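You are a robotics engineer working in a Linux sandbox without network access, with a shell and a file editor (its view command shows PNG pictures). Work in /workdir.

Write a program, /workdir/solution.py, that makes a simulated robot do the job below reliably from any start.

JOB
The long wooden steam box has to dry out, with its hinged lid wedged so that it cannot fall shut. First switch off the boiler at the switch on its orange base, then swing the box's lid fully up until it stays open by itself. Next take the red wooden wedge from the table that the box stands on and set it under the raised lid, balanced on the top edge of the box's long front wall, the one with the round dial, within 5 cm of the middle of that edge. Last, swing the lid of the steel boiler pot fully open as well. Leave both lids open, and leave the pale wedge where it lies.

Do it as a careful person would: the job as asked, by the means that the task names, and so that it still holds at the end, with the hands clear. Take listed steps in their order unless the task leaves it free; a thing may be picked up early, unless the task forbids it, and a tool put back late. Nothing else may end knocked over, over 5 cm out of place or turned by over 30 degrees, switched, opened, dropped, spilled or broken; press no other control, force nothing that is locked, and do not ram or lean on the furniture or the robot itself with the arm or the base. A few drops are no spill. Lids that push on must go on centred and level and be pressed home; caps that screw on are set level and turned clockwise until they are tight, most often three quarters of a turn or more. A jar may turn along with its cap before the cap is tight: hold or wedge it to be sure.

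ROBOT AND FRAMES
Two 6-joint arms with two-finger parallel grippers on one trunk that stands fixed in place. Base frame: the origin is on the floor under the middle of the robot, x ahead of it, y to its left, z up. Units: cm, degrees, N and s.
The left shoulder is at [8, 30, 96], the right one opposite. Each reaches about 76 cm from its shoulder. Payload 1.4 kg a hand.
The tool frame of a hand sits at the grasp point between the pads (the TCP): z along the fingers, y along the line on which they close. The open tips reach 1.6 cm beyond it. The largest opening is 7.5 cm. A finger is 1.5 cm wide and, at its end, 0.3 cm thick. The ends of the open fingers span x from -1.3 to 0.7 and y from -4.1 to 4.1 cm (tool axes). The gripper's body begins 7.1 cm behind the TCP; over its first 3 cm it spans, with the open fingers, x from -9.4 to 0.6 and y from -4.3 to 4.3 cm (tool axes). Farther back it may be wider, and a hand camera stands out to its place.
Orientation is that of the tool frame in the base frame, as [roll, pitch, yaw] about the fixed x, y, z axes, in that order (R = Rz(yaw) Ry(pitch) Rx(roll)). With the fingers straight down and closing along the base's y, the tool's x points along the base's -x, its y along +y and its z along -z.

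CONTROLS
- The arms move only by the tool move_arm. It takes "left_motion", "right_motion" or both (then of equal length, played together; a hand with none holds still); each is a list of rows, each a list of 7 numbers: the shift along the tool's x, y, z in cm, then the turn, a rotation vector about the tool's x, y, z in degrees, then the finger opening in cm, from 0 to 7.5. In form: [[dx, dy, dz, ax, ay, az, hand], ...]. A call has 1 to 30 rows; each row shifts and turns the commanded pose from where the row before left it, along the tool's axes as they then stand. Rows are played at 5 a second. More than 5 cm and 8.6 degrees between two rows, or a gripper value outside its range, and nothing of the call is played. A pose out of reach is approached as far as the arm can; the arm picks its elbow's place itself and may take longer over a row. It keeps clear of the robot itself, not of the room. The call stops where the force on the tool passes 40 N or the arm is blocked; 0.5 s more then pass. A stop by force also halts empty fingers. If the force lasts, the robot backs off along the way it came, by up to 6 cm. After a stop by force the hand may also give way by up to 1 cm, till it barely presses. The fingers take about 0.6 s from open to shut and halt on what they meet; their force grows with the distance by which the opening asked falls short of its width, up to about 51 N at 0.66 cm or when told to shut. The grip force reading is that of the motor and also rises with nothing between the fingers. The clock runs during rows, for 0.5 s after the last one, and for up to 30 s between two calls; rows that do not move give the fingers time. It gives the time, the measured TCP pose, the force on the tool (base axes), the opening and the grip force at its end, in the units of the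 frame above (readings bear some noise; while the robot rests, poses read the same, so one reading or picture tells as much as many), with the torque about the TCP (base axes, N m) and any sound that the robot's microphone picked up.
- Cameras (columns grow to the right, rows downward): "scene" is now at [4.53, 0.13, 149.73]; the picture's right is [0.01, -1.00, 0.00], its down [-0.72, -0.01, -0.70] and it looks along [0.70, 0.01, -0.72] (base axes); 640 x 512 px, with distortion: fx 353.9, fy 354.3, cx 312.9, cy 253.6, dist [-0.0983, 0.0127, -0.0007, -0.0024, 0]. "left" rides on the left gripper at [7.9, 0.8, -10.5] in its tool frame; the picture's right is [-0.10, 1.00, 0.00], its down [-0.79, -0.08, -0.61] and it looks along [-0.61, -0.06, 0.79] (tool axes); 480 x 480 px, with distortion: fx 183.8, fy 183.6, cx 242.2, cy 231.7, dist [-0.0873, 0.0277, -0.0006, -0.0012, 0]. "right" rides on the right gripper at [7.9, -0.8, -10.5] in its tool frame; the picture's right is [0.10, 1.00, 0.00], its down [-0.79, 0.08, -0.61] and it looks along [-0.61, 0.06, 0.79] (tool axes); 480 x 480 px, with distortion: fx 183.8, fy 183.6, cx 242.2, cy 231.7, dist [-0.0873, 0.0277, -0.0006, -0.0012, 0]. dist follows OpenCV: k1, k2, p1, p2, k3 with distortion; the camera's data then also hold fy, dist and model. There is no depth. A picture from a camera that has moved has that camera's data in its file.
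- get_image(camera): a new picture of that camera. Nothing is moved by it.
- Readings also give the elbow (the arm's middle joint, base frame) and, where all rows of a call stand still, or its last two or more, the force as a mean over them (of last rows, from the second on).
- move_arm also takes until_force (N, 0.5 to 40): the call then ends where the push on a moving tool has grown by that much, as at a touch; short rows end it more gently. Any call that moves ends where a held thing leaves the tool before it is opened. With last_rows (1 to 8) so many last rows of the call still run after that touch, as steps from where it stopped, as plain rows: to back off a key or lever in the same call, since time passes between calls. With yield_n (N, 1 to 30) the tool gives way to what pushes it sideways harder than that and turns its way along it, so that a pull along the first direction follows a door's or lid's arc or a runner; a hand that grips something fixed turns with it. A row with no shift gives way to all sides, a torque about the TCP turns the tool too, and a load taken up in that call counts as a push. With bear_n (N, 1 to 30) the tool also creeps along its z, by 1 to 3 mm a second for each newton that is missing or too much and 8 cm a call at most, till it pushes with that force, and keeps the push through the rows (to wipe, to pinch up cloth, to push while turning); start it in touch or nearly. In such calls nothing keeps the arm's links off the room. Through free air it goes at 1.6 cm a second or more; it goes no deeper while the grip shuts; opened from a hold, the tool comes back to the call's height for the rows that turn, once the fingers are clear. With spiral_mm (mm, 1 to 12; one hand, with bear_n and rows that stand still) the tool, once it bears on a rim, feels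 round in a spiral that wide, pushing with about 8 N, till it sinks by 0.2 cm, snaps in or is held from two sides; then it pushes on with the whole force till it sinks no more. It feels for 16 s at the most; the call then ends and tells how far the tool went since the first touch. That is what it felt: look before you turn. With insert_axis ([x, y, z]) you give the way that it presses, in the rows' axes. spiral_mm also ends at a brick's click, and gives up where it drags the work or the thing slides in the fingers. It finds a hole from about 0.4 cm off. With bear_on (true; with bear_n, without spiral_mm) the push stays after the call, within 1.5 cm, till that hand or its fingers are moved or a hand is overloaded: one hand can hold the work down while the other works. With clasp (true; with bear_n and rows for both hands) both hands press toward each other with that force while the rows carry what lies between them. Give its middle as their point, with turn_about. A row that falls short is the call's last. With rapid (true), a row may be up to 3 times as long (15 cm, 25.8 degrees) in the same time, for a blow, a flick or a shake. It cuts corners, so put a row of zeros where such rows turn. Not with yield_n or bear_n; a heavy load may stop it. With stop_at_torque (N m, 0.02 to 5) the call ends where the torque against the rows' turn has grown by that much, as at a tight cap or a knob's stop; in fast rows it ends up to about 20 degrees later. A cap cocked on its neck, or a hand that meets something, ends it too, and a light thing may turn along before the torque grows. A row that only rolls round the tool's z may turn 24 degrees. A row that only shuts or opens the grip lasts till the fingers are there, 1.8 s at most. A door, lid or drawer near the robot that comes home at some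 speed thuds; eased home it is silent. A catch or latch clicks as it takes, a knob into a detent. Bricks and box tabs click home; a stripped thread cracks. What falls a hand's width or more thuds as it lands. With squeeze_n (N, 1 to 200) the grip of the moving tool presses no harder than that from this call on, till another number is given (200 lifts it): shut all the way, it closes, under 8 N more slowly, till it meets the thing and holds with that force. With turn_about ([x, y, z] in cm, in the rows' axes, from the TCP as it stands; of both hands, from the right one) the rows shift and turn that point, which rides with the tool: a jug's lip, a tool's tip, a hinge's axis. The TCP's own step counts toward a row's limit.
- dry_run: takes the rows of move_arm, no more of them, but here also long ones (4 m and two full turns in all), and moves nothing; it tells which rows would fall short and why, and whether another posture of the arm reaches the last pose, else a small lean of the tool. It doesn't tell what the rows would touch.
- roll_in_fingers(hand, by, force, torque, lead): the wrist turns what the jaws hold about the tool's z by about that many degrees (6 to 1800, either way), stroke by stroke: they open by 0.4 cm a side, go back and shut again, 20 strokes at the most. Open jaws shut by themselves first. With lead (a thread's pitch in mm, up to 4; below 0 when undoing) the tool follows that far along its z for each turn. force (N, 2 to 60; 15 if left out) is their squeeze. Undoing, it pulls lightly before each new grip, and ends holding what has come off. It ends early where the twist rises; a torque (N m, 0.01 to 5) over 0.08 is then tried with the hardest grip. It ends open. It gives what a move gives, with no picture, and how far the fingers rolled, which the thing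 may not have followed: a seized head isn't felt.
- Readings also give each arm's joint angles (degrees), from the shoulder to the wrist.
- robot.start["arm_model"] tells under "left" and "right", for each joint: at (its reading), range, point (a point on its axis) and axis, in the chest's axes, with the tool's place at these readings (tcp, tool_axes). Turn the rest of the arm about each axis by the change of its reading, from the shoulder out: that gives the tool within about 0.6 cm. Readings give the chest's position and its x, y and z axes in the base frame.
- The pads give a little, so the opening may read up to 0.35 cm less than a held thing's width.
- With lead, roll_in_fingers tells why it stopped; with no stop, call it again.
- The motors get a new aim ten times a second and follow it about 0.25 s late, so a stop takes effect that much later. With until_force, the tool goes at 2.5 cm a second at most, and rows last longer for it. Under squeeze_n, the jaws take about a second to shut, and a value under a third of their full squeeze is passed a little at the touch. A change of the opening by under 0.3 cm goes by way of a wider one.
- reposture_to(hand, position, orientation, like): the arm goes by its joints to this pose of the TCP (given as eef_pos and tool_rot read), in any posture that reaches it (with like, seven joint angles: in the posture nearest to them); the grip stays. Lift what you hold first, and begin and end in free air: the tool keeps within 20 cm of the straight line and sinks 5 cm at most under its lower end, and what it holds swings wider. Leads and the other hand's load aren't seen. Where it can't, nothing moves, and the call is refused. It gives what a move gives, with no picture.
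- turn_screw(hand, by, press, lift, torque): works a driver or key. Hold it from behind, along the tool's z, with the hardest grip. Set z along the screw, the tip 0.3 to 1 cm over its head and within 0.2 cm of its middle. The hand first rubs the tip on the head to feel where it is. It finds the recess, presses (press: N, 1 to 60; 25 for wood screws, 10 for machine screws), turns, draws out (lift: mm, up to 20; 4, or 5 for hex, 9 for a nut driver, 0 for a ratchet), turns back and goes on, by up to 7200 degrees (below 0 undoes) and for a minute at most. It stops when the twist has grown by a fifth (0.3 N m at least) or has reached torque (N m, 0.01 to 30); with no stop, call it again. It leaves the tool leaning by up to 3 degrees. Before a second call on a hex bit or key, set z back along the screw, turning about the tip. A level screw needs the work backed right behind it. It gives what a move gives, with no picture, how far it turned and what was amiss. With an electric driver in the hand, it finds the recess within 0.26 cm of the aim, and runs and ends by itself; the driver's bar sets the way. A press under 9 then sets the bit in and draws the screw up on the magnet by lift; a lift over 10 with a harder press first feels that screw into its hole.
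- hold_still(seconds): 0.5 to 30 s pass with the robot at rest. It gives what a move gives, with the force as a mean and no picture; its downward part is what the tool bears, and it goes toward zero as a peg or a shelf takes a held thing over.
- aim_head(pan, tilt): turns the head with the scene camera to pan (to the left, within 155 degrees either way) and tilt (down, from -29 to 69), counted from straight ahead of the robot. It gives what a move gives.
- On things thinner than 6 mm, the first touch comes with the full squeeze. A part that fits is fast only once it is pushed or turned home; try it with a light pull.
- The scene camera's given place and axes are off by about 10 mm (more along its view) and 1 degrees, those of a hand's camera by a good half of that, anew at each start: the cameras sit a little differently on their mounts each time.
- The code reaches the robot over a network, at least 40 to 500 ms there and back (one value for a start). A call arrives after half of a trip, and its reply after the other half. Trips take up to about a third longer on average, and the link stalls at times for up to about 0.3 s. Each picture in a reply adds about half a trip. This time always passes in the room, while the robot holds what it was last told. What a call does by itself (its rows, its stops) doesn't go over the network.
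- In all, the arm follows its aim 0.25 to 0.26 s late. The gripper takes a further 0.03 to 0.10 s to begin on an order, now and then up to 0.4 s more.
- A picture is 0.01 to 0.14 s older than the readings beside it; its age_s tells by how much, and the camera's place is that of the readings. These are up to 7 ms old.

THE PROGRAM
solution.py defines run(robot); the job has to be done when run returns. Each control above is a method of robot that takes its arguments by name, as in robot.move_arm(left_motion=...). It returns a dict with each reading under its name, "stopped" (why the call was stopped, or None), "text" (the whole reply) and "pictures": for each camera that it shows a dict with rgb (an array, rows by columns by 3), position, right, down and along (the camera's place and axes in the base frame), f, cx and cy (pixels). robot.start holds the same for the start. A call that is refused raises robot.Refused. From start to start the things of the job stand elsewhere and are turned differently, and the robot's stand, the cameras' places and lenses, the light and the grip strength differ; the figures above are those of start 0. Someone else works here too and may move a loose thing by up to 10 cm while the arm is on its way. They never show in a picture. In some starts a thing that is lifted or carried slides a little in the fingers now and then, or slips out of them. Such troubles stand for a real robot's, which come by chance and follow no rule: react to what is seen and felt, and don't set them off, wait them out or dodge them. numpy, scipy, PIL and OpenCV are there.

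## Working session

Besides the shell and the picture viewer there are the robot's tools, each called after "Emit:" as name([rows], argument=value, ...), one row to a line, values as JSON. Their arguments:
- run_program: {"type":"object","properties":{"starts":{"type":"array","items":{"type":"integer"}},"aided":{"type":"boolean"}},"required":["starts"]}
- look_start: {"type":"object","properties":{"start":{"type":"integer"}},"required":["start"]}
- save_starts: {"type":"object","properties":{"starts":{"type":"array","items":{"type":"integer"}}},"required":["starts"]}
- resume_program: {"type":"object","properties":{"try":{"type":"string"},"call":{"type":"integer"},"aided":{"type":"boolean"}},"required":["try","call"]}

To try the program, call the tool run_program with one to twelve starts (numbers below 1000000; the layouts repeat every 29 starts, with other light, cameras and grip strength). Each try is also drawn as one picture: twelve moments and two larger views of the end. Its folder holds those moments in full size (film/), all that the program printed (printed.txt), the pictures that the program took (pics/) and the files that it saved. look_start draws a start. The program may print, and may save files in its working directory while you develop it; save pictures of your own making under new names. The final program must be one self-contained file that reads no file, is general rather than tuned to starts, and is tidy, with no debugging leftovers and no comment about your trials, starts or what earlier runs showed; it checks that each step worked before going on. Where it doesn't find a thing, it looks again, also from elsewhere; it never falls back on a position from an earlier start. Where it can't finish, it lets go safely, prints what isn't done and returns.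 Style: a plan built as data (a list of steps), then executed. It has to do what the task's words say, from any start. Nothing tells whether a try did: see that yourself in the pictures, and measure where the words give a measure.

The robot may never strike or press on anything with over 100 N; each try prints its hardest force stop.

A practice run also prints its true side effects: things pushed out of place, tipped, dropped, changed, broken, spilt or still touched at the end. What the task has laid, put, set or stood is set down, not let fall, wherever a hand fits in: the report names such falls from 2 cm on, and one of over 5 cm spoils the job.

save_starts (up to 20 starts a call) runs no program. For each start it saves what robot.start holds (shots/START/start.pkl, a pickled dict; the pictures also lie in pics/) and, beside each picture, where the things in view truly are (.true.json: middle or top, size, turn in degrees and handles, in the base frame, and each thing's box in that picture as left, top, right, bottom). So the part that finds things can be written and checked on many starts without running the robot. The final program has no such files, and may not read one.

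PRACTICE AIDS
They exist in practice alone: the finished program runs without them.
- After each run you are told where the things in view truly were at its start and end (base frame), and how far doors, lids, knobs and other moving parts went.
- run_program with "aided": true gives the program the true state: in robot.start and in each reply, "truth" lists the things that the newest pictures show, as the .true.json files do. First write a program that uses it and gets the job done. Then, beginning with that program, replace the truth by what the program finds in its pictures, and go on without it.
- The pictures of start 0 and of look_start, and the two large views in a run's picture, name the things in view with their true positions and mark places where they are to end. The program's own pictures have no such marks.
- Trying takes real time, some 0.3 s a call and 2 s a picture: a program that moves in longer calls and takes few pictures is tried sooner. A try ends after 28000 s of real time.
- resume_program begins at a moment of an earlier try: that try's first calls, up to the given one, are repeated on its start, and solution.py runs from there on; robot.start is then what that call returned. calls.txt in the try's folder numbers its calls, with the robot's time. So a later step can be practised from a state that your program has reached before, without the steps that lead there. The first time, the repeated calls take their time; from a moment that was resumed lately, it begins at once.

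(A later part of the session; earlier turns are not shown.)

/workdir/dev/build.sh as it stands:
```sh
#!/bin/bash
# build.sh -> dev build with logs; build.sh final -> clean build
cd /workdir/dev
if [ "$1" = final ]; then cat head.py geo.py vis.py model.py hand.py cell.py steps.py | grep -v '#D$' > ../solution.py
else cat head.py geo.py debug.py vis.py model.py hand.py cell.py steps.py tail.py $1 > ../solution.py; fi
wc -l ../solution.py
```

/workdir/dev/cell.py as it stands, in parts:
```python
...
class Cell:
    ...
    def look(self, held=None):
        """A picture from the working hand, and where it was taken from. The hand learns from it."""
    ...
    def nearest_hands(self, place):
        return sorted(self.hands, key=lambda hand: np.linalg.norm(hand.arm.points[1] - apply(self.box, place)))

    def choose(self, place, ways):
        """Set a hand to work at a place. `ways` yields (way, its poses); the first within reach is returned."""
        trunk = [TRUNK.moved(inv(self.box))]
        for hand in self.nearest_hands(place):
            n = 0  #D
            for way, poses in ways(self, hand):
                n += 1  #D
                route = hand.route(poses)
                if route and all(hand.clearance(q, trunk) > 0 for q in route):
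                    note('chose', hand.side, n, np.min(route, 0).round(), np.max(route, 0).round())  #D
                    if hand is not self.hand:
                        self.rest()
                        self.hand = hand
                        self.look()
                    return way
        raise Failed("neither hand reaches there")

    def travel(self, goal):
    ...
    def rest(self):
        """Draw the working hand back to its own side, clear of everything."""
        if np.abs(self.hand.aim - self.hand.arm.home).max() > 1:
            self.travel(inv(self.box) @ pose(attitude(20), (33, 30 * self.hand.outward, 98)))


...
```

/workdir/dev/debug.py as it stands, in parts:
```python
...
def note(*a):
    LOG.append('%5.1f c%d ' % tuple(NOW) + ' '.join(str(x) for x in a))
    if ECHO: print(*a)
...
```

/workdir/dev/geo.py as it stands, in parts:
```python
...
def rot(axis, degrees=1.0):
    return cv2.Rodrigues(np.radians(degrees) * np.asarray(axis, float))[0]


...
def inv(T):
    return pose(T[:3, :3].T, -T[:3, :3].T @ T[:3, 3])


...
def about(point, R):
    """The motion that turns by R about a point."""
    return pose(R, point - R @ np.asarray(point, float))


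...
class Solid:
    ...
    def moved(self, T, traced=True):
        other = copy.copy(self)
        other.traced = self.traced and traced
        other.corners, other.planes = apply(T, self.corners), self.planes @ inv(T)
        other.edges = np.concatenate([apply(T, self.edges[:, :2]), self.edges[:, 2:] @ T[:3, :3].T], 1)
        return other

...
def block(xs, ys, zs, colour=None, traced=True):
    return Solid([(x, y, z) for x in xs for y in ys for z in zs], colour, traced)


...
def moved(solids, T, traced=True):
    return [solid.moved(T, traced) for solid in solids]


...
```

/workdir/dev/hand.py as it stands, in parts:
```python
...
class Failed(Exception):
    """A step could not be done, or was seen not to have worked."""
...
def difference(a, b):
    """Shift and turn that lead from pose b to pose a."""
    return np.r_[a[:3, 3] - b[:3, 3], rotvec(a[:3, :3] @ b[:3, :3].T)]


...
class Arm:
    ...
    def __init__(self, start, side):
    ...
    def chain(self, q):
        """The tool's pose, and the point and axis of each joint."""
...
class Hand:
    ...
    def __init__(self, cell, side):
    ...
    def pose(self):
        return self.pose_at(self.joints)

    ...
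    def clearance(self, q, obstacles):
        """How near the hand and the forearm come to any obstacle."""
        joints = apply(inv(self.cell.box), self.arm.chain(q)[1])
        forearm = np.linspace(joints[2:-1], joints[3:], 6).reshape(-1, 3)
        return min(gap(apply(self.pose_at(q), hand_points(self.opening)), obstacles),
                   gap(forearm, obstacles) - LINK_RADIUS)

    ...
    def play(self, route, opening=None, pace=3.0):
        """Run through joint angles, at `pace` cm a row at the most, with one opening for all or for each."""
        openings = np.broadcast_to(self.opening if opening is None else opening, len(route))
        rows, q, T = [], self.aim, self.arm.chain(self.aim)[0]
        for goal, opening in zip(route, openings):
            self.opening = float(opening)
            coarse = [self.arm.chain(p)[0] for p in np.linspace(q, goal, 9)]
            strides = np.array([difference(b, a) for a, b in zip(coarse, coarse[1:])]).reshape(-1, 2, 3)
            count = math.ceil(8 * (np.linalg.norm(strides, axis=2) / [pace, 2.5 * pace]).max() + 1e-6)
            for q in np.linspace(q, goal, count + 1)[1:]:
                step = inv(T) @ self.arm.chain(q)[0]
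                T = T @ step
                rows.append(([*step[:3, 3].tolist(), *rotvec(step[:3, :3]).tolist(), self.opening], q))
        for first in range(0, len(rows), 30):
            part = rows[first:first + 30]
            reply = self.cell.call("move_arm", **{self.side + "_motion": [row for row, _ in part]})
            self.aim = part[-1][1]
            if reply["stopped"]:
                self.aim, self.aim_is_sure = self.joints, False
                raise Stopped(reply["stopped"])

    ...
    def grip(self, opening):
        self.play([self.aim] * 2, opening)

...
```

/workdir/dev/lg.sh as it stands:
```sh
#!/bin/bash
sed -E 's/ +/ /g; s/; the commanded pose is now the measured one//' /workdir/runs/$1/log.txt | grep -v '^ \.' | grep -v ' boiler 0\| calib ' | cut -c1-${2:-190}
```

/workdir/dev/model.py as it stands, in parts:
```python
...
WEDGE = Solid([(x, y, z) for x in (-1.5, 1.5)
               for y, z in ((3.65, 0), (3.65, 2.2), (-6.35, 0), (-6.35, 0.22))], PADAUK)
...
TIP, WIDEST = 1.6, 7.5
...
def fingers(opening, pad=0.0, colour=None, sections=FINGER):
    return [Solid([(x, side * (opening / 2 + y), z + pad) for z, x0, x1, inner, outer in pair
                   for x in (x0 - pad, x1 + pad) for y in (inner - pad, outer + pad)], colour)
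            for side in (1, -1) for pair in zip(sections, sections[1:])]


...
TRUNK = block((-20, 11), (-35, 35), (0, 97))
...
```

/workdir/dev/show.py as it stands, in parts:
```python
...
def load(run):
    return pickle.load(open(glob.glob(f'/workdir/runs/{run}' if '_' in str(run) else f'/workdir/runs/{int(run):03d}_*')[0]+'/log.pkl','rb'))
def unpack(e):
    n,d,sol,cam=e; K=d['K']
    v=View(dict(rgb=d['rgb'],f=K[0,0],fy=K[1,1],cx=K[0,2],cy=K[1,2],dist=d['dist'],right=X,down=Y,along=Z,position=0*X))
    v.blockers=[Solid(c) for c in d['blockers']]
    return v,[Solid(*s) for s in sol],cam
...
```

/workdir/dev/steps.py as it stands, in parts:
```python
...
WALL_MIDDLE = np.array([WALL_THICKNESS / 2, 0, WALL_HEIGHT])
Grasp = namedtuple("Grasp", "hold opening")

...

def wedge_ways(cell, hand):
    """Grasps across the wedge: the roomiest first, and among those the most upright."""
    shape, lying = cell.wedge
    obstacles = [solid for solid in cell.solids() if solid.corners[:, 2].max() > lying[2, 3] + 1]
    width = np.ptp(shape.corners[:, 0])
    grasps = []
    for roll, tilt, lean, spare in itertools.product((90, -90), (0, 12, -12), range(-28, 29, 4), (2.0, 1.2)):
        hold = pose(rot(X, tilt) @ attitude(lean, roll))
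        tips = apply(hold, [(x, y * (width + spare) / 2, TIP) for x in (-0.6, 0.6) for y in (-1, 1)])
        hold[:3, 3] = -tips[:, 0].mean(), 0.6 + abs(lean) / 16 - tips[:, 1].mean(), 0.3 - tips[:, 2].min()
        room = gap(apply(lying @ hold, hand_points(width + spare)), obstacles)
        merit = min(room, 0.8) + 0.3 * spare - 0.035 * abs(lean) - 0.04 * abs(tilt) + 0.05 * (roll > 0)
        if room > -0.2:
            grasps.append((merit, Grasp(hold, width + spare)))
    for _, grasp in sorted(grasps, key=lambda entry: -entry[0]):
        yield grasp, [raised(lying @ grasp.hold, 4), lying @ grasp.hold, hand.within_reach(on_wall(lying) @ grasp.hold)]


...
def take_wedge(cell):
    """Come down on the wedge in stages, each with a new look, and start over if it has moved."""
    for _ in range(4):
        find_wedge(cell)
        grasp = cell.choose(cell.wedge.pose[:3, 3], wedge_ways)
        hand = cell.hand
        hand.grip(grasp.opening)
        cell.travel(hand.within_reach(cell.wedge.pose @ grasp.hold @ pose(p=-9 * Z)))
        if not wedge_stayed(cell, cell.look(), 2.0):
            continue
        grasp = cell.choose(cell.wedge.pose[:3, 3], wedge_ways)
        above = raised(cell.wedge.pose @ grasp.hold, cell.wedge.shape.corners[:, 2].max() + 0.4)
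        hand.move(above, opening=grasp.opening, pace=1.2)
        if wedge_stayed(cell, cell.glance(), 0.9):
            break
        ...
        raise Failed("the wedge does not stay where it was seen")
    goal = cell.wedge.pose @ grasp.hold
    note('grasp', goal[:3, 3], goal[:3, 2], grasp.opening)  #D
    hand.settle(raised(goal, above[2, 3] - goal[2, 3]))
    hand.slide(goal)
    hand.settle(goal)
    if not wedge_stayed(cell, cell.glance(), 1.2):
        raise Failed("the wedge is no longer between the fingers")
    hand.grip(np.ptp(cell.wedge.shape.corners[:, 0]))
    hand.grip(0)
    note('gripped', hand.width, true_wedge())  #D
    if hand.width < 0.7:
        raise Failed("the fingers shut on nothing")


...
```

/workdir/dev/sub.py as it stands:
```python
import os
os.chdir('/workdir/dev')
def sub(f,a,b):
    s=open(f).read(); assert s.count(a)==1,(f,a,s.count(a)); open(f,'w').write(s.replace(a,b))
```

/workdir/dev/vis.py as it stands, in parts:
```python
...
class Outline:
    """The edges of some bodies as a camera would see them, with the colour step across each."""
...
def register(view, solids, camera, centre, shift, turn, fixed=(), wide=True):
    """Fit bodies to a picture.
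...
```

```bash
cd /workdir/dev; cat > /tmp/e.py <<'EOF'
from sub import *
sub('hand.py', """                step = inv(T) @ self.arm.chain(q)[0]
                T = T @ step
""", """                before, T = T, self.arm.chain(q)[0]
                step = inv(before) @ T
""")
sub('steps.py', 'Grasp = namedtuple("Grasp", "hold opening")', 'Grasp = namedtuple("Grasp", "hold opening roll")')
sub('steps.py', 'def wedge_ways(cell, hand):', 'def wedge_ways(rolls, cell, hand):')
sub('steps.py', 'itertools.product((90, -90), (0, 12, -12)', 'itertools.product(rolls, (0, 12, -12)')
sub('steps.py', 'Grasp(hold, width + spare)', 'Grasp(hold, width + spare, roll)')
sub('steps.py', """        grasp = cell.choose(cell.wedge.pose[:3, 3], wedge_ways)
        hand = cell.hand
""", """        grasp = cell.choose(cell.wedge.pose[:3, 3], functools.partial(wedge_ways, (90, -90)))
        hand = cell.hand
""")
sub('steps.py', """        grasp = cell.choose(cell.wedge.pose[:3, 3], wedge_ways)
        above""", """        grasp = cell.first_way(hand, functools.partial(wedge_ways, [grasp.roll])) or grasp
        above""")
sub('steps.py', "hand.grip(np.ptp(cell.wedge.shape.corners[:, 0]))", "hand.grip(np.ptp(cell.wedge.shape.corners[:, 0]) + 0.6)")
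sub('cell.py', '''    def choose(self, place, ways):
        """Set a hand to work at a place. `ways` yields (way, its poses); the first within reach is returned."""
        trunk = [TRUNK.moved(inv(self.box))]
        for hand in self.nearest_hands(place):
            n = 0  #D
            for way, poses in ways(self, hand):
                n += 1  #D
                route = hand.route(poses)
                if route and all(hand.clearance(q, trunk) > 0 for q in route):
                    note('chose', hand.side, n, np.min(route, 0).round(), np.max(route, 0).round())  #D
                    if hand is not self.hand:
                        self.rest()
                        self.hand = hand
                        self.look()
                    return way
        raise Failed("neither hand reaches there")
''', '''    def first_way(self, hand, ways):
        """`ways` yields (way, its poses). Returns the first way within the hand's reach, or None."""
        trunk = [TRUNK.moved(inv(self.box))]
        n = 0  #D
        for way, poses in ways(self, hand):
            n += 1  #D
            route = hand.route(poses)
            if route and all(hand.clearance(q, trunk) > 0 for q in route):
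                note('chose', hand.side, n, np.min(route, 0).round(), np.max(route, 0).round())  #D
                return way
        return None

    def choose(self, place, ways):
        """Set the nearest hand that has a way to work at a place, and return that way."""
        for hand in self.nearest_hands(place):
            way = self.first_way(hand, ways)
            if way:
                if hand is not self.hand:
                    self.rest()
                    self.hand = hand
                    self.look()
                return way
        raise Failed("neither hand reaches there")
''')
EOF
PYTHONPATH=$PYTHONPATH:/workdir/dev python3 /tmp/e.py; ./build.sh
```

```text
1335 ../solution.py
```

Emit:
run_program(starts=[7,8,10,11,13,14], aided=true)

```text
start 7: the program ran to its end; ended at 175 s after 123 calls; force stops 0; side effects: none; picture: runs/016_start7/film.png
truly, at the start (base frame, cm): steam boiler switch middle [47.9, -28.0, 77.9], turned to 50.0 degrees (shut 0.0, open 50.0); steam box lid middle [62.9, 13.0, 86.0], turned to -0.0 degrees (shut 0.0, open 105.0); padauk wedge middle [46.2, 27.0, 73.5], turned 0.0 degrees; boiler lid middle [62.7, -28.0, 94.7], turned to -0.0 degrees (shut 0.0, open 110.0); pine wedge middle [46.5, -14.0, 73.5], turned 0.0 degrees
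truly, at the end (base frame, cm): steam boiler switch middle [48.0, -28.0, 76.3], turned to 0.1 degrees (shut 0.0, open 50.0); steam box lid middle [77.7, 13.0, 99.1], turned to 105.0 degrees (shut 0.0, open 105.0); padauk wedge middle [51.9, 11.8, 86.1], turned 0.0 degrees; boiler lid middle [74.6, -28.0, 102.7], turned to 110.0 degrees (shut 0.0, open 110.0); pine wedge middle [46.5, -14.0, 73.5], turned 0.0 degrees
truly, parts that move: steam boiler switch turns from 0 (shut) to 50 (open) degrees: 50 at the start, 0.1 to 50 on the way, 0.1 at the end; steam box lid turns from 0 (shut) to 105 (open) degrees: -0 at the start, -0 to 105 on the way, 105 at the end; boiler lid turns from 0 (shut) to 110 (open) degrees: -0 at the start, -0 to 110 on the way, 110 at the end

start 8: the program ran to its end; ended at 181 s after 120 calls; force stops 0; side effects: none; picture: runs/016_start8/film.png
truly, at the start (base frame, cm): steam boiler switch middle [42.9, -28.0, 77.9], turned to 50.0 degrees (shut 0.0, open 50.0); steam box lid middle [57.9, 13.0, 86.0], turned to -0.0 degrees (shut 0.0, open 105.0); padauk wedge middle [41.2, 26.0, 73.5], turned 0.0 degrees; boiler lid middle [57.7, -28.0, 94.7], turned to -0.0 degrees (shut 0.0, open 110.0); pine wedge middle [41.5, -15.0, 73.5], turned 0.0 degrees
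truly, at the end (base frame, cm): steam boiler switch middle [43.0, -28.0, 76.3], turned to 0.1 degrees (shut 0.0, open 50.0); steam box lid middle [72.7, 13.0, 99.1], turned to 105.0 degrees (shut 0.0, open 105.0); padauk wedge middle [46.9, 12.0, 86.1], turned -1.0 degrees; boiler lid middle [69.6, -28.0, 102.7], turned to 110.0 degrees (shut 0.0, open 110.0); pine wedge middle [41.5, -15.0, 73.5], turned 0.0 degrees
truly, parts that move: steam boiler switch turns from 0 (shut) to 50 (open) degrees: 50 at the start, 0.1 to 50 on the way, 0.1 at the end; steam box lid turns from 0 (shut) to 105 (open) degrees: -0 at the start, -0 to 105 on the way, 105 at the end; boiler lid turns from 0 (shut) to 110 (open) degrees: -0 at the start, -0 to 110 on the way, 110 at the end

start 10: the program ran to its end; ended at 170 s after 125 calls; force stops 0; side effects: none; picture: runs/016_start10/film.png
truly, at the start (base frame, cm): steam boiler switch middle [47.9, -23.0, 77.9], turned to 50.0 degrees (shut 0.0, open 50.0); steam box lid middle [62.9, 18.0, 86.0], turned to -0.0 degrees (shut 0.0, open 105.0); padauk wedge middle [46.2, 25.4, 73.5], turned 0.0 degrees; boiler lid middle [62.7, -23.0, 94.7], turned to -0.0 degrees (shut 0.0, open 110.0); pine wedge middle [46.5, -15.6, 73.5], turned 0.0 degrees
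truly, at the end (base frame, cm): steam boiler switch middle [48.0, -23.0, 76.3], turned to 0.1 degrees (shut 0.0, open 50.0); steam box lid middle [77.7, 18.0, 99.1], turned to 105.0 degrees (shut 0.0, open 105.0); padauk wedge middle [52.1, 16.9, 86.1], turned 0.0 degrees; boiler lid middle [74.6, -23.0, 102.7], turned to 110.0 degrees (shut 0.0, open 110.0); pine wedge middle [46.5, -15.6, 73.5], turned 0.0 degrees
truly, parts that move: steam boiler switch turns from 0 (shut) to 50 (open) degrees: 50 at the start, 0.1 to 50 on the way, 0.1 at the end; steam box lid turns from 0 (shut) to 105 (open) degrees: -0 at the start, -0 to 105 on the way, 105 at the end; boiler lid turns from 0 (shut) to 110 (open) degrees: -0 at the start, -0 to 110 on the way, 110 at the end

start 11: the program ran to its end; ended at 164 s after 118 calls; force stops 0; side effects: none; picture: runs/016_start11/film.png
truly, at the start (base frame, cm): steam boiler switch middle [47.9, -28.0, 77.9], turned to 50.0 degrees (shut 0.0, open 50.0); steam box lid middle [62.9, 13.0, 86.0], turned to -0.0 degrees (shut 0.0, open 105.0); padauk wedge middle [46.2, 36.0, 73.5], turned 0.0 degrees; boiler lid middle [62.7, -28.0, 94.7], turned to -0.0 degrees (shut 0.0, open 110.0); pine wedge middle [46.5, -5.0, 73.5], turned 0.0 degrees
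truly, at the end (base frame, cm): steam boiler switch middle [48.0, -28.0, 76.3], turned to 0.1 degrees (shut 0.0, open 50.0); steam box lid middle [77.7, 13.0, 99.1], turned to 105.0 degrees (shut 0.0, open 105.0); padauk wedge middle [51.9, 11.8, 86.1], turned 0.0 degrees; boiler lid middle [74.6, -28.0, 102.7], turned to 110.0 degrees (shut 0.0, open 110.0); pine wedge middle [46.5, -5.0, 73.5], turned 0.0 degrees
truly, parts that move: steam boiler switch turns from 0 (shut) to 50 (open) degrees: 50 at the start, 0.1 to 50 on the way, 0.1 at the end; steam box lid turns from 0 (shut) to 105 (open) degrees: -0 at the start, -0 to 105 on the way, 105 at the end; boiler lid turns from 0 (shut) to 110 (open) degrees: -0 at the start, -0 to 110 on the way, 110 at the end

start 13: the program ran to its end; ended at 207 s after 119 calls; force stops 0; side effects: none; picture: runs/016_start13/film.png
truly, at the start (base frame, cm): steam boiler switch middle [47.9, -28.0, 77.9], turned to 50.0 degrees (shut 0.0, open 50.0); steam box lid middle [62.9, 13.0, 86.0], turned to -0.0 degrees (shut 0.0, open 105.0); padauk wedge middle [46.2, 23.6, 73.5], turned 0.0 degrees; boiler lid middle [62.7, -28.0, 94.7], turned to -0.0 degrees (shut 0.0, open 110.0); pine wedge middle [46.5, -17.4, 73.5], turned 0.0 degrees
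truly, at the end (base frame, cm): steam boiler switch middle [48.0, -28.0, 76.3], turned to 0.1 degrees (shut 0.0, open 50.0); steam box lid middle [77.7, 13.0, 99.1], turned to 105.0 degrees (shut 0.0, open 105.0); padauk wedge middle [51.9, 12.0, 86.1], turned 0.0 degrees; boiler lid middle [74.6, -28.0, 102.7], turned to 110.0 degrees (shut 0.0, open 110.0); pine wedge middle [46.5, -17.4, 73.5], turned 0.0 degrees
truly, parts that move: steam boiler switch turns from 0 (shut) to 50 (open) degrees: 50 at the start, 0.1 to 50 on the way, 0.1 at the end; steam box lid turns from 0 (shut) to 105 (open) degrees: -0 at the start, -0 to 105 on the way, 105 at the end; boiler lid turns from 0 (shut) to 110 (open) degrees: -0 at the start, -0 to 110 on the way, 110 at the end

start 14: the program ran to its end; ended at 206 s after 123 calls; force stops 0; side effects: none; picture: runs/016_start14/film.png
truly, at the start (base frame, cm): steam boiler switch middle [47.9, -28.0, 77.9], turned to 50.0 degrees (shut 0.0, open 50.0); steam box lid middle [62.9, 13.0, 86.0], turned to -0.0 degrees (shut 0.0, open 105.0); padauk wedge middle [46.2, 25.3, 73.5], turned 0.0 degrees; boiler lid middle [62.7, -28.0, 94.7], turned to -0.0 degrees (shut 0.0, open 110.0); pine wedge middle [46.5, -15.7, 73.5], turned 0.0 degrees
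truly, at the end (base frame, cm): steam boiler switch middle [48.0, -28.0, 76.3], turned to 0.1 degrees (shut 0.0, open 50.0); steam box lid middle [77.7, 13.0, 99.1], turned to 105.0 degrees (shut 0.0, open 105.0); padauk wedge middle [51.8, 11.9, 86.1], turned 0.0 degrees; boiler lid middle [74.6, -28.0, 102.7], turned to 110.0 degrees (shut 0.0, open 110.0); pine wedge middle [46.5, -15.7, 73.5], turned 0.0 degrees
truly, parts that move: steam boiler switch turns from 0 (shut) to 50 (open) degrees: 50 at the start, 0.1 to 50 on the way, 0.1 at the end; steam box lid turns from 0 (shut) to 105 (open) degrees: -0 at the start, -0 to 105 on the way, 105 at the end; boiler lid turns from 0 (shut) to 110 (open) degrees: -0 at the start, -0 to 110 on the way, 110 at the end
```

```bash
cd /workdir/dev; for s in 7 8 10 11 13 14; do echo == $s; cat ../runs/016_start$s/printed.txt | head -5; ./lg.sh 016_start$s 220 | grep -E "gripped|in hand|down|released|!!|FAILED"; done
```

```text
== 7
 16.4 c6 !! click None
 91.8 c45 gripped 2.94 [-4.87 15.35 -0. 1. 1. ]
 97.9 c46 in hand #19 0.62 [-0.29 -0.06 -0.05 0.9 1.57 -0.3 ] at [ 0.89 -0.32 15.25] [ 1.5 -2.62 0.31] true [ 0.85 0.05 15.1 0. 3. ] 2.94
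101.6 c48 in hand #21 0.64 [ 0.22 0.01 -0.04 0.14 -1.19 -0.26] at [ 0.74 0.26 13.42] [-1.11 0.42 0.47] true [ 0.75 0.35 13.3 0. 1. ] 2.94
109.5 c55 down [ 0.14 0.14 0.21 -0.13 -0.23 0.27] [ 0.95 0.15 12.6 0. 1. ] [ 0.04 0.26 -0.36 0.29 -0.04 -0.18]
110.6 c56 down [ 0.07 -0.02 0.21 -0.12 -0.23 -0.03] [ 0.95 0.15 12.6 0. 1. ] [ 0.21 -0.05 0.59 -0.65 -0.06 -0.11]
111.6 c57 down [ 0.01 0.01 0.09 -0.16 -0.32 -0.03] [ 0.95 0.15 12.6 0. 2. ] [ 0.05 0.38 0.79 -1.1 -0.03 0.09]
114.1 c59 released [ 0.95 0.15 12.6 0. 0. ]
== 8
 18.2 c5 !! click None
 92.1 c43 gripped 2.93 [-4.85 14.35 0.1 0. 2. ]
 98.2 c44 in hand #17 0.61 [-0.41 -0.03 -0.01 -0.6 -0.18 -0.12] at [ 0.96 -0.65 15.34] [-0.32 -0.23 0.2 ] true [ 0.85 0.05 15.4 0. 3. ] 2.9
103.4 c48 in hand #19 0.62 [ 0.35 0.05 -0.1 -1.05 -1.77 -0.47] at [ 0.88 0.29 13.66] [-1.76 -0.94 0.46] true [ 0.75 0.65 13.6 0. 2. ] 2.9
107.0 c50 down [ 0.1 -0.01 0.19 0.15 -0.21 -0.09] [ 0.97 0.35 12.7 -1. 1. ] [ 0.17 0.28 0.71 -0.35 0.41 -0.18]
108.1 c51 down [ 0.13 0.02 0.19 -0.07 -0.43 0.01] [ 0.97 0.35 12.7 -1. 1. ] [-0.06 0.53 1.07 -0.72 -0.22 -0.03]
109.4 c52 down [ 0.08 -0.08 0.08 -0.21 -0.48 -0.09] [ 0.97 0.35 12.6 -1. 2. ] [ 0.01 1.15 1.36 -1.12 -0.2 -0.04]
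112.6 c54 released [ 0.97 0.35 12.6 -1. 0. ]
== 10
 17.4 c7 !! click None
 88.6 c48 gripped 2.94 [-4.95 8.75 -0. 0. 1. ]
 93.8 c49 in hand #17 0.55 [ 0.06 -0.03 0.19 0.26 6.39 -0.04] at [ 0.94 0.02 15.17] [6.1 0.33 0.49] true [ 0.85 0.15 15.3 0. 1. ] 2.94
 97.2 c51 in hand #19 0.57 [-0.06 -0.02 -0.29 0.83 -6.11 -0.09] at [ 0.64 0.03 13.56] [-5.83 1.21 -0.28] true [ 0.75 0.25 13.6 0. 5. ] 2.94
104.8 c57 down [ 0.1 -0.03 0.06 -0.02 -0.35 0.02] [ 1.05 0.25 12.6 0. 2. ] [ 0.23 0.42 0.55 -0.1 -0.06 0.02]
105.8 c58 down [ 0.14 -0.05 -0. -0.12 -0.64 0.02] [ 1.05 0.25 12.6 0. 2. ] [ 0.06 0.96 0.68 -0.32 -0.04 -0.16]
106.8 c59 down [ 0.14 -0.05 -0. -0.12 -0.64 0.02] [ 1.05 0.25 12.6 0. 2. ] [ 0.06 1.55 0.81 -0.56 0.01 -0.17]
109.2 c61 released [ 1.15 0.25 12.6 0. 0. ]
== 11
 16.9 c6 !! click None
 86.3 c43 gripped 2.9 [-4.95 24.35 0.1 0. 3. ]
 94.0 c45 in hand #19 0.61 [ 0.03 -0.03 -0.06 -1.01 -0.05 0.15] at [ 0.98 -0.17 15.51] [-0.52 -2.64 -0.07] true [ 0.85 0.15 15.4 0. 3. ] 2.9
 98.5 c48 in hand #21 0.64 [ 0.02 0.02 -0.02 -0.04 0.01 -0.24] at [ 0.95 0.04 13.43] [-0.04 -2.23 0.19] true [ 0.85 0.15 13.3 0. 3. ] 2.9
102.0 c50 down [ 0.14 0.15 0.21 -0.18 -2.2 0.19] [ 0.85 0.15 12.7 0. 3. ] [ 0.15 0.8 0.4 -0.44 0.08 0.29]
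103.0 c51 down [ 0.05 -0.05 0.13 -0.06 -2.15 -0.1 ] [ 0.85 0.15 12.7 0. 3. ] [ 0.14 0.55 1.39 -1.38 0.4 0.27]
103.9 c52 down [ 0.08 0.03 0.08 -0.09 -2.24 -0. ] [ 0.95 0.15 12.7 0. 3. ] [-0.03 0.43 2.37 -2.28 0.23 0.24]
106.3 c54 released [ 0.95 0.15 12.6 0. 0. ]
== 13
 21.2 c6 !! click None
106.9 c44 gripped 2.92 [-4.95 11.95 -0. 0. 3. ]
113.0 c45 in hand #17 0.56 [ 0.04 -0.05 -0.01 -0.34 0.1 -0.02] at [ 1.05 0.13 15.45] [-0. -0.54 0.48] true [ 0.95 0.45 15.3 0. 1. ] 2.92
119.3 c48 in hand #19 0.6 [ 0. -0. -0.01 0.12 -0.17 -0.06] at [ 0.91 -0.04 13.6 ] [-0.06 0.34 0.21] true [ 0.85 0.35 13.5 0. 1. ] 2.92
126.8 c53 down [ 0.11 -0.02 0.14 -0.17 -0.25 0. ] [ 0.85 0.35 12.6 0. 1. ] [ 0.19 0.13 0.96 -0.41 0.05 0.11]
128.3 c54 down [ 0.08 -0.06 0.05 -0.25 -0.66 0. ] [ 0.85 0.35 12.6 0. 2. ] [ 0.12 1.04 0.4 -0.15 0.03 0.07]
129.6 c55 down [ 0.1 0.11 0.06 -0.2 -0.57 0.1 ] [ 0.85 0.35 12.6 0. 2. ] [ 0.13 1.87 -0.11 -0.15 -0.13 -0.01]
132.4 c57 released [ 0.95 0.35 12.6 0. 0. ]
== 14
 20.3 c5 !! click None
107.0 c46 gripped 2.94 [-4.75 13.65 -0. 0. 1. ]
113.3 c47 in hand #17 0.59 [-0.28 -0.07 0.02 1.44 2.03 0.07] at [ 0.97 -0.31 15.32] [1.47 1.43 0.2 ] true [ 0.95 0.35 15.3 0. 1. ] 2.92
117.0 c49 in hand #19 0.59 [ 0.32 0.01 -0.08 -0.09 -1.53 -0.11] at [ 0.87 0.33 13.49] [-1.51 0.19 0.11] true [ 0.85 0.55 13.4 0. 1. ] 2.92
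127.1 c56 down [ 0.06 0.03 0.13 -0.08 -0.23 0.13] [ 0.85 0.25 12.6 0. 1. ] [-0.15 0.34 0.05 -0.01 -0.2 0.01]
128.8 c57 down [-0.05 -0.1 -0.01 -0.04 -0.14 -0.07] [ 0.85 0.25 12.6 0. 1. ] [-0.05 1.26 0.37 -0.6 -0.09 -0.19]
130.0 c58 down [ 0.1 0.01 0.04 -0.11 -0.32 0.03] [ 0.85 0.25 12.6 0. 1. ] [-0.15 1.63 0.94 -1.2 -0.02 -0.04]
132.9 c60 released [ 0.85 0.25 12.6 0. 0. ]
```

View /workdir/runs/016_start10/film.png

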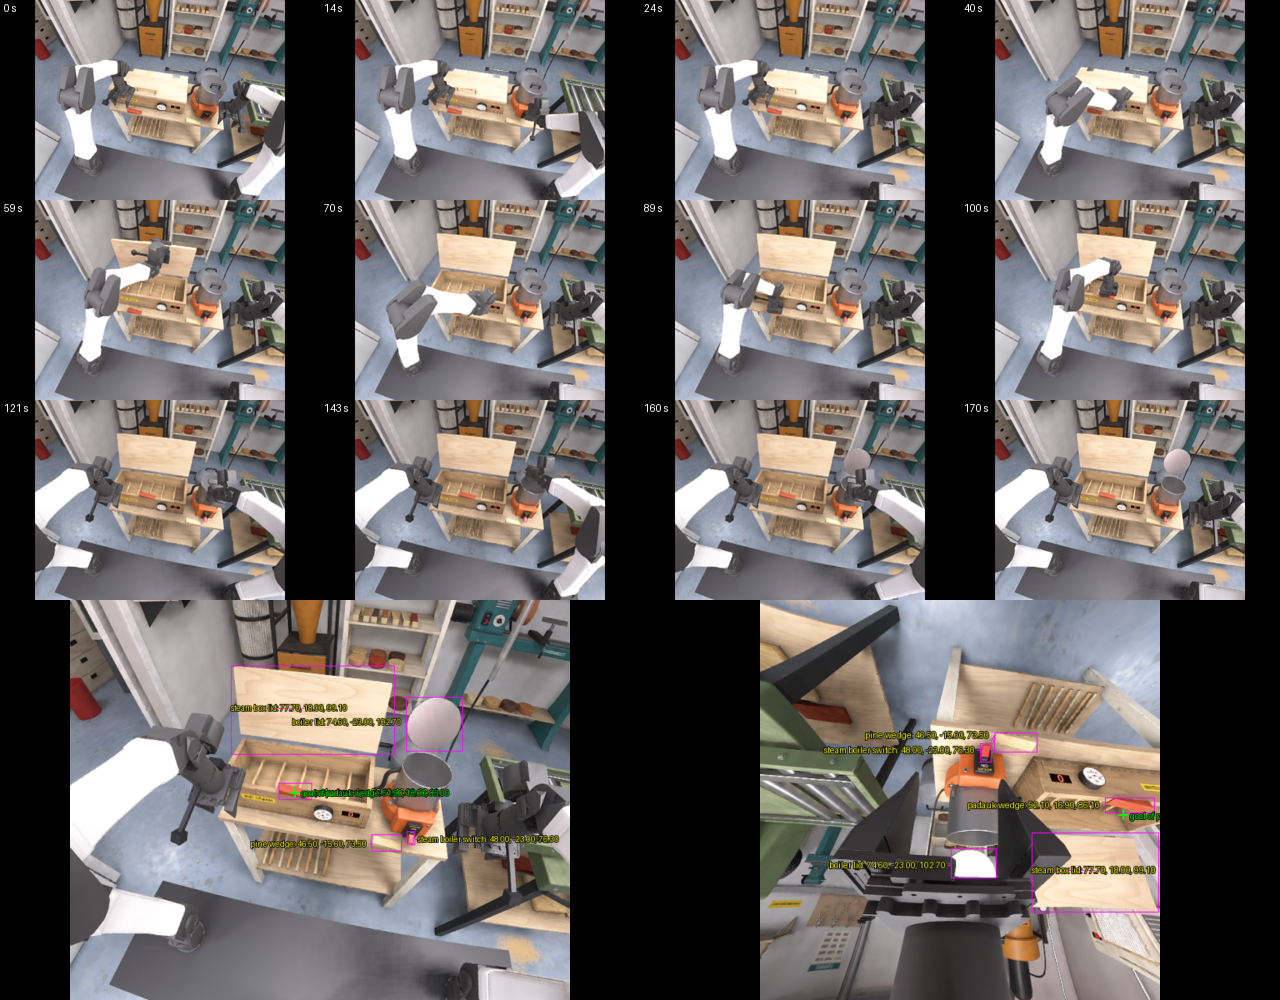

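```bash
cd /workdir/dev; ./lg.sh 009_start9 200 | grep -E -B2 -A2 "left the tool" | head -12; cat show.py; python3 show.py 016_start10 17,19 2 1.6
```

```text
 54.5 c18 lid 22 21.6 -0.0 F 8.6 lag -0.1 [ 0. -0. 0.1 0. -0.8 0.8] 7.43 [-8.0, 1.2, -7.7]
 55.7 c19 lid 22 21.3 -0.0 F 7.5 lag -0.2 [ 0. -0.1 0.3 0.2 -1. 0.7] 4.49 [-5.9, 1.5, -8.3]
 57.0 c20 !! None stopped in row 3 (left hand): the held thing left the tool
 60.4 c21 lid 27 27.7 -0.0 F 7.1 lag -0.9 [ 0. 0.1 0.9 0.2 -2.7 0.9] 4.12 [-5.4, 0.3, -6.2]
 62.0 c22 lid 32 33.6 -0.0 F 7.5 lag -0.9 [ 0.1 0.1 0.9 0.3 -2.7 1. ] 4.12 [-7.6, 0.9, -8.8]
--
120.2 c54 wedge #17 1.61 0 [-4.86 23.78 -0.08] [-0.46 0.07 -0.04] true [-4.75 23.75 -0. 0. 0. ]
124.6 c56 gripped 2.92 [-4.65 23.75 -0. 0. 1. ]
127.7 c57 !! None stopped in row 11 (left hand): the held thing left the tool
127.7 c57 FAILED set the red wedge on the box's front wall it slipped out of the left hand
131.0 c59 == set the red wedge on the box's front wall
--
exec(open('/workdir/dev/lib.py').read())
import glob
def load(run):
    return pickle.load(open(glob.glob(f'/workdir/runs/{run}' if '_' in str(run) else f'/workdir/runs/{int(run):03d}_*')[0]+'/log.pkl','rb'))
def unpack(e):
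    n,d,sol,cam=e; K=d['K']
    v=View(dict(rgb=d['rgb'],f=K[0,0],fy=K[1,1],cx=K[0,2],cy=K[1,2],dist=d['dist'],right=X,down=Y,along=Z,position=0*X))
    v.blockers=[Solid(c) for c in d['blockers']]
    return v,[Solid(*s) for s in sol],cam
if __name__=='__main__':
    L=load(sys.argv[1]); ims=[]
    for i in sys.argv[2].split(','):
        v,sol,cam=unpack(L[int(i)]); ims.append(lab(overlay(v,sol,cam,float(sys.argv[4]) if len(sys.argv)>4 else 1,L[int(i)][0]!='scene' and v.rgb.shape[1]==480),'#'+i))
    montage(ims,int(sys.argv[3]))
```

View /tmp/v.png

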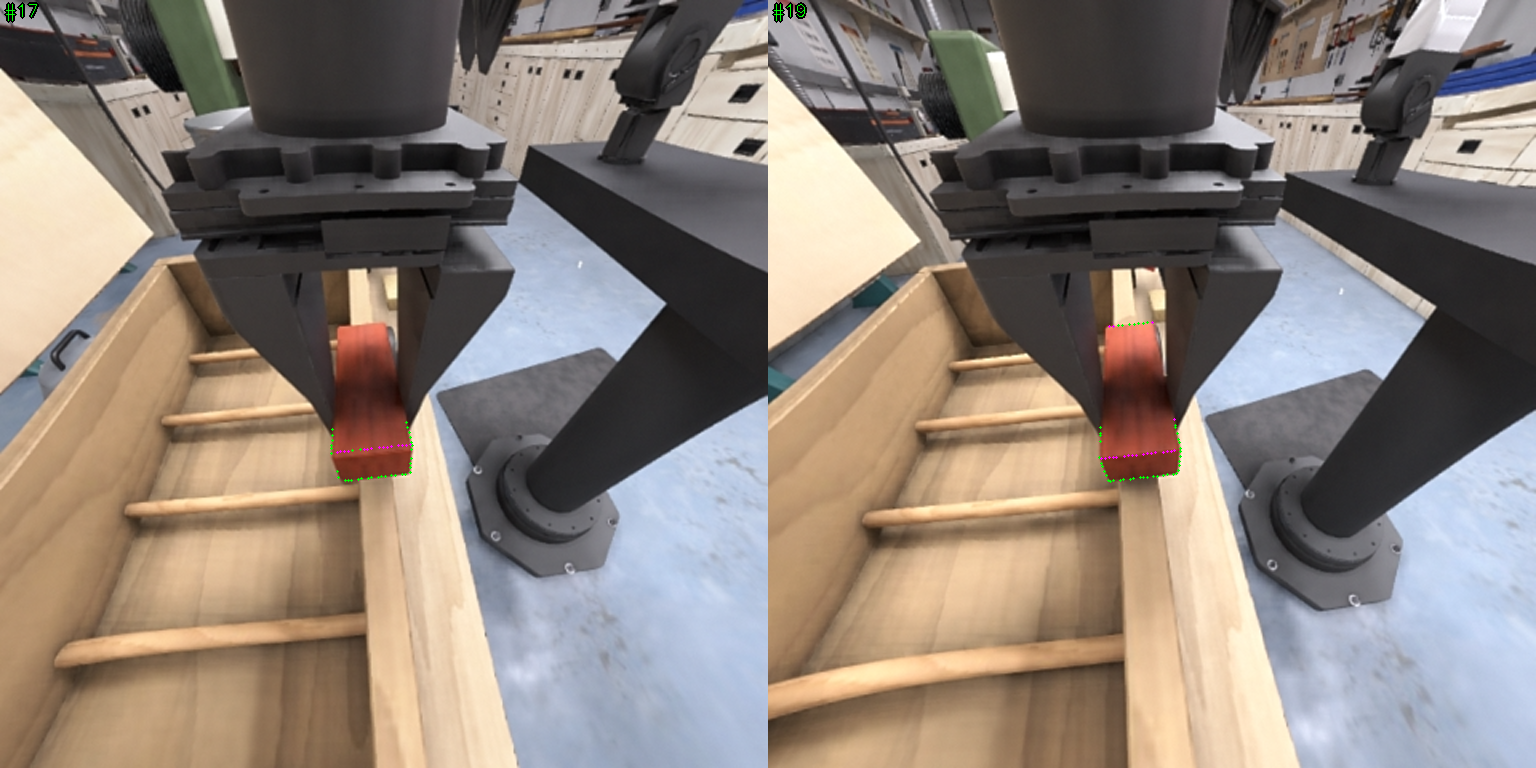

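```bash
cd /workdir/dev; cat lib.py | head -30; cat > /tmp/h.py <<'EOF'
exec(open('/workdir/dev/show.py').read().split("if __name__")[0])
def kabsch(A,B):
    R,_=Rotation.align_vectors(B-B.mean(0),A-A.mean(0)); R=R.as_matrix(); return pose(R,B.mean(0)-R@A.mean(0))
rng=np.random.default_rng(1)
res={}
for run in ['015_start55','015_start2','015_start3','015_start4','015_start5']+['016_start%d'%s for s in (7,8,10,11,13,14)]:
    L=[e for e in load(run) if e[0]=='held']
    ref=kabsch(WEDGE.corners,unpack(L[-1])[1][0].corners)
    out=run
    for e in L:
        v,sol,cam=unpack(e)
        old=v.blockers[:-1]
        tight=moved([block((-9.6,1),(-4.6,4.6),(-10,-6.3))]+fingers(2.92,0.05),inv(cam))
        for name,bl in (('withwedge',v.blockers),('old',old),('tight',tight)):
            v.blockers=bl
            ds=[]
            for k in range(4):
                g=pose(p=rng.normal(size=3)*(0.25,0.05,0.15))@about(TIP/2*Z,rot(rng.normal(size=3)*(1.5,2.5,0.5)))@ref
                m,sc=register(v,[WEDGE.moved(g)],cam,TIP/2*Z,(0.7,0.3,0.4),(5,8,2),sol[1:])
                ds.append(np.r_[difference(m@g,ref),sc,len(Outline(v,[WEDGE.moved(m@g)]+sol[1:],cam,1.5))])
            res.setdefault(name,[]).extend(ds)
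for n,d in res.items():
    d=np.array(d); print(n,'mean',d.mean(0),'sd',d.std(0),'max',np.abs(d).max(0), 'min',d[:,6:].min(0))
EOF
python3 /tmp/h.py
```

```text
import sys,pickle,json,time,os
sys.path.insert(0,"/workdir/dev")
for f in('geo.py','debug.py','vis.py','model.py','hand.py','cell.py','steps.py'):
    if os.path.exists('/workdir/dev/'+f): exec(compile(open('/workdir/dev/'+f).read(),f,'exec'))
from mont import *
np.set_printoptions(suppress=True,precision=2,linewidth=200)
def read_pose(r, side):
    return pose(Rotation.from_euler('xyz', r[side + '_tool_rot'], degrees=True).as_matrix(), r[side + '_eef_pos'])
def start(s): return pickle.load(open(f'/workdir/shots/{s}/start.pkl','rb'))
def truth(s):
    T={}
    for c in ('scene','left','right'):
        for t in json.load(open(f'/workdir/shots/{s}/pics/000_{c}.true.json'))['things']: T[t['name']]=t
    c=T['steam box lid']; yaw=math.degrees(math.atan2(-c['axis'][0],c['axis'][1]))
    B=pose(rot(Z,yaw),(*c['centre'][:2],72.4))@pose(p=(-11.95,0,0))
    w=T['padauk wedge']; W=inv(B)@pose(rot(Z,w['yaw']),(*w['centre'][:2],72.4))@pose(p=(0,1.35,0))
    return B,W
def overlay(view,solids,cam,k=2,flip=True):
    o=Outline(view,solids,cam,3); im=cv2.resize(view.rgb,None,fx=k,fy=k,interpolation=cv2.INTER_CUBIC)
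    if len(o):
      q=o.match(np.linspace(-1.5,1.5,5)[:,None]*o.normals[:,None])[0].max(1)
      for p,w in zip(o.pixels,q): cv2.circle(im,tuple(int(v) for v in ((p+.5)*k)),1,(0,255,0) if w>.4 else (255,0,255),-1)
    return np.ascontiguousarray(im[::-1,::-1]) if flip else im
class Fake:
    class Refused(Exception): pass
    def __init__(s,k): s.start=start(k)
    def get_image(s,camera): return s.start
withwedge mean [-0.32 -0.01  0.04 -0.04  4.79  0.11  0.64 71.83] sd [ 0.46  0.05  0.16  1.47  5.02  0.38  0.07 23.22] max [  1.14   0.12   0.52   4.72  18.03   1.59   0.89 110.  ] min [ 0.53 12.  ]
old mean [ -0.02  -0.    -0.    -0.04   0.51   0.08   0.59 103.68] sd [0.14 0.02 0.05 0.74 1.77 0.31 0.04 3.46] max [  0.87   0.05   0.23   4.57   9.92   1.86   0.64 109.  ] min [ 0.45 90.  ]
tight mean [ -0.04   0.    -0.02   0.03   0.45  -0.02   0.59 127.49] sd [0.19 0.01 0.06 0.62 1.74 0.12 0.03 5.74] max [  1.13   0.05   0.31   3.19   8.65   0.43   0.66 139.  ] min [  0.51 110.  ]
```

```bash
cd /workdir/dev; cat > /tmp/h.py <<'EOF'
exec(open('/workdir/dev/show.py').read().split("if __name__")[0])
def kabsch(A,B):
    R,_=Rotation.align_vectors(B-B.mean(0),A-A.mean(0)); R=R.as_matrix(); return pose(R,B.mean(0)-R@A.mean(0))
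rng=np.random.default_rng(1)
res={}
import functools
O=Outline
for run in ['015_start55','015_start2','015_start3','015_start4','015_start5']+['016_start%d'%s for s in (7,8,10,11,13,14)]:
    L=[e for e in load(run) if e[0]=='held']
    ref=kabsch(WEDGE.corners,unpack(L[-1])[1][0].corners)
    for e in L:
        v,sol,cam=unpack(e)
        old=v.blockers[:-1]
        tight=moved([block((-9.6,1),(-4.6,4.6),(-10,-6.3))]+fingers(2.92,0.05),inv(cam))
        gs=[pose(p=s*rng.normal(size=3)*(0.25,0.05,0.15))@about(TIP/2*Z,rot(s*rng.normal(size=3)*(1.5,2.5,0.5)))@ref for s in (1,1,1,2.5,2.5,2.5)]
        for name,bl,ls in (('old',old,22),('old35',old,35),('tight',tight,22),('tight35',tight,35)):
            v.blockers=bl
            O.__init__.__defaults__=(5.0,ls)
            for k,g in enumerate(gs):
                m,sc=register(v,[WEDGE.moved(g)],cam,TIP/2*Z,(0.7,0.3,0.4),(5,8,2),sol[1:])
                d=np.r_[difference(m@g,ref),sc]
                res.setdefault((name,k//3),[]).append(d)
                if abs(d[4])>3.5: print(run,name,k,d)
for n,d in res.items():
    d=np.array(d); print(n,'mean',d.mean(0),'sd',d.std(0),'max',np.abs(d).max(0), 'min',d[:,6:].min(0))
EOF
python3 /tmp/h.py | tail -40
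```

```text
016_start11 old 3 [ 0.06  0.06  0.22  0.27  5.64 -1.23  0.53]
016_start11 old35 3 [ 0.06  0.06  0.22  0.27  5.64 -1.23  0.53]
016_start11 old 5 [ 0.04  0.18 -0.49 -4.1  -7.85 -1.3   0.58]
016_start11 old35 5 [ 0.04  0.18 -0.49 -4.1  -7.85 -1.3   0.58]
016_start13 old 2 [-0.87  0.02 -0.21 -3.01  8.12  1.2   0.57]
016_start13 old 5 [-0.85 -0.03 -0.23 -1.76  8.25  1.5   0.56]
016_start13 old35 2 [-0.87  0.02 -0.21 -3.01  8.12  1.2   0.57]
016_start13 old35 5 [-0.85 -0.03 -0.23 -1.76  8.25  1.5   0.56]
016_start13 old 4 [-0.75 -0.02 -0.36  0.7   8.6   0.47  0.62]
016_start13 old 5 [-0.2   0.01 -0.34 -0.61  4.57  0.31  0.53]
016_start13 old35 5 [-0.2   0.01 -0.34 -0.61  4.57  0.31  0.53]
016_start13 tight 0 [-0.76  0.02 -0.33 -0.62  8.47  0.18  0.64]
016_start13 tight 3 [-1.37 -0.05  0.34  0.42  6.91  0.74  0.6 ]
016_start13 tight 4 [-0.78 -0.01 -0.33  1.09  8.57  0.18  0.64]
016_start13 tight35 0 [-0.76  0.02 -0.33 -0.62  8.47  0.18  0.64]
016_start13 tight35 3 [-1.37 -0.05  0.34  0.42  6.91  0.74  0.6 ]
016_start14 tight 2 [-0.82  0.01 -0.35  0.73  8.93 -0.25  0.57]
016_start14 tight 4 [-1.02 -0.02 -0.11  0.72  8.32 -0.23  0.56]
016_start14 tight 5 [-1.41 -0.04  0.34  1.53  7.26  0.35  0.56]
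016_start14 tight35 2 [-0.82  0.01 -0.35  0.73  8.93 -0.25  0.57]
016_start14 tight35 4 [-1.02 -0.02 -0.11  0.72  8.32 -0.23  0.56]
016_start14 tight35 5 [-1.41 -0.04  0.34  1.53  7.26  0.35  0.56]
016_start14 old 3 [-0.74  0.03 -0.35 -3.2   8.36  0.85  0.62]
016_start14 old 5 [-1.17 -0.16  0.09  4.84  7.63 -0.49  0.58]
016_start14 old35 3 [-0.64  0.06 -0.42 -4.96  8.18  1.18  0.62]
016_start14 old35 5 [-1.17 -0.16  0.09  4.84  7.63 -0.49  0.58]
016_start14 tight 3 [-0.81  0.05 -0.27 -3.3   8.22  0.7   0.63]
016_start14 tight 4 [-0.84 -0.02 -0.28  1.24  8.63  0.02  0.63]
016_start14 tight 5 [-1.23 -0.1   0.14  3.57  7.75  0.05  0.61]
016_start14 tight35 3 [-0.8   0.05 -0.27 -3.49  8.16  0.7   0.64]
016_start14 tight35 4 [-0.84 -0.02 -0.28  1.24  8.63  0.02  0.63]
016_start14 tight35 5 [-1.23 -0.1   0.14  3.57  7.75  0.05  0.61]
('old', 0) mean [-0.01 -0.   -0.01  0.06  0.19  0.06  0.59] sd [0.11 0.01 0.04 0.58 1.   0.22 0.03] max [0.87 0.04 0.21 3.01 8.12 1.2  0.65] min [0.52]
('old', 1) mean [-0.05 -0.   -0.02  0.17  1.3   0.03  0.58] sd [0.25 0.04 0.15 1.23 4.08 0.53 0.04] max [ 1.17  0.18  0.51  4.84 19.41  1.5   0.65] min [0.51]
('old35', 0) mean [-0.01 -0.   -0.01  0.06  0.19  0.06  0.6 ] sd [0.11 0.01 0.04 0.58 1.   0.22 0.05] max [0.87 0.04 0.21 3.01 8.12 1.2  0.8 ] min [0.52]
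('old35', 1) mean [-0.04 -0.   -0.02  0.17  0.93  0.03  0.63] sd [0.22 0.04 0.13 1.31 3.53 0.54 0.09] max [ 1.17  0.18  0.51  4.96 19.41  1.5   0.8 ] min [0.51]
('tight', 0) mean [-0.02  0.   -0.02  0.06  0.34 -0.04  0.59] sd [0.14 0.01 0.06 0.46 1.49 0.12 0.03] max [0.82 0.03 0.35 1.79 8.93 0.32 0.67] min [0.51]
('tight', 1) mean [-0.16 -0.   -0.01  0.24  1.27 -0.01  0.59] sd [0.4  0.02 0.11 1.16 2.73 0.29 0.04] max [1.41 0.1  0.45 4.11 8.63 1.15 0.67] min [0.52]
('tight35', 0) mean [-0.02  0.   -0.02  0.07  0.34 -0.04  0.6 ] sd [0.14 0.01 0.06 0.46 1.48 0.12 0.05] max [0.82 0.03 0.35 1.79 8.93 0.32 0.78] min [0.51]
('tight35', 1) mean [-0.15 -0.   -0.01  0.24  1.15 -0.02  0.63] sd [0.4  0.02 0.1  1.17 2.58 0.29 0.07] max [1.41 0.1  0.45 4.11 8.63 1.15 0.79] min [0.52]
```

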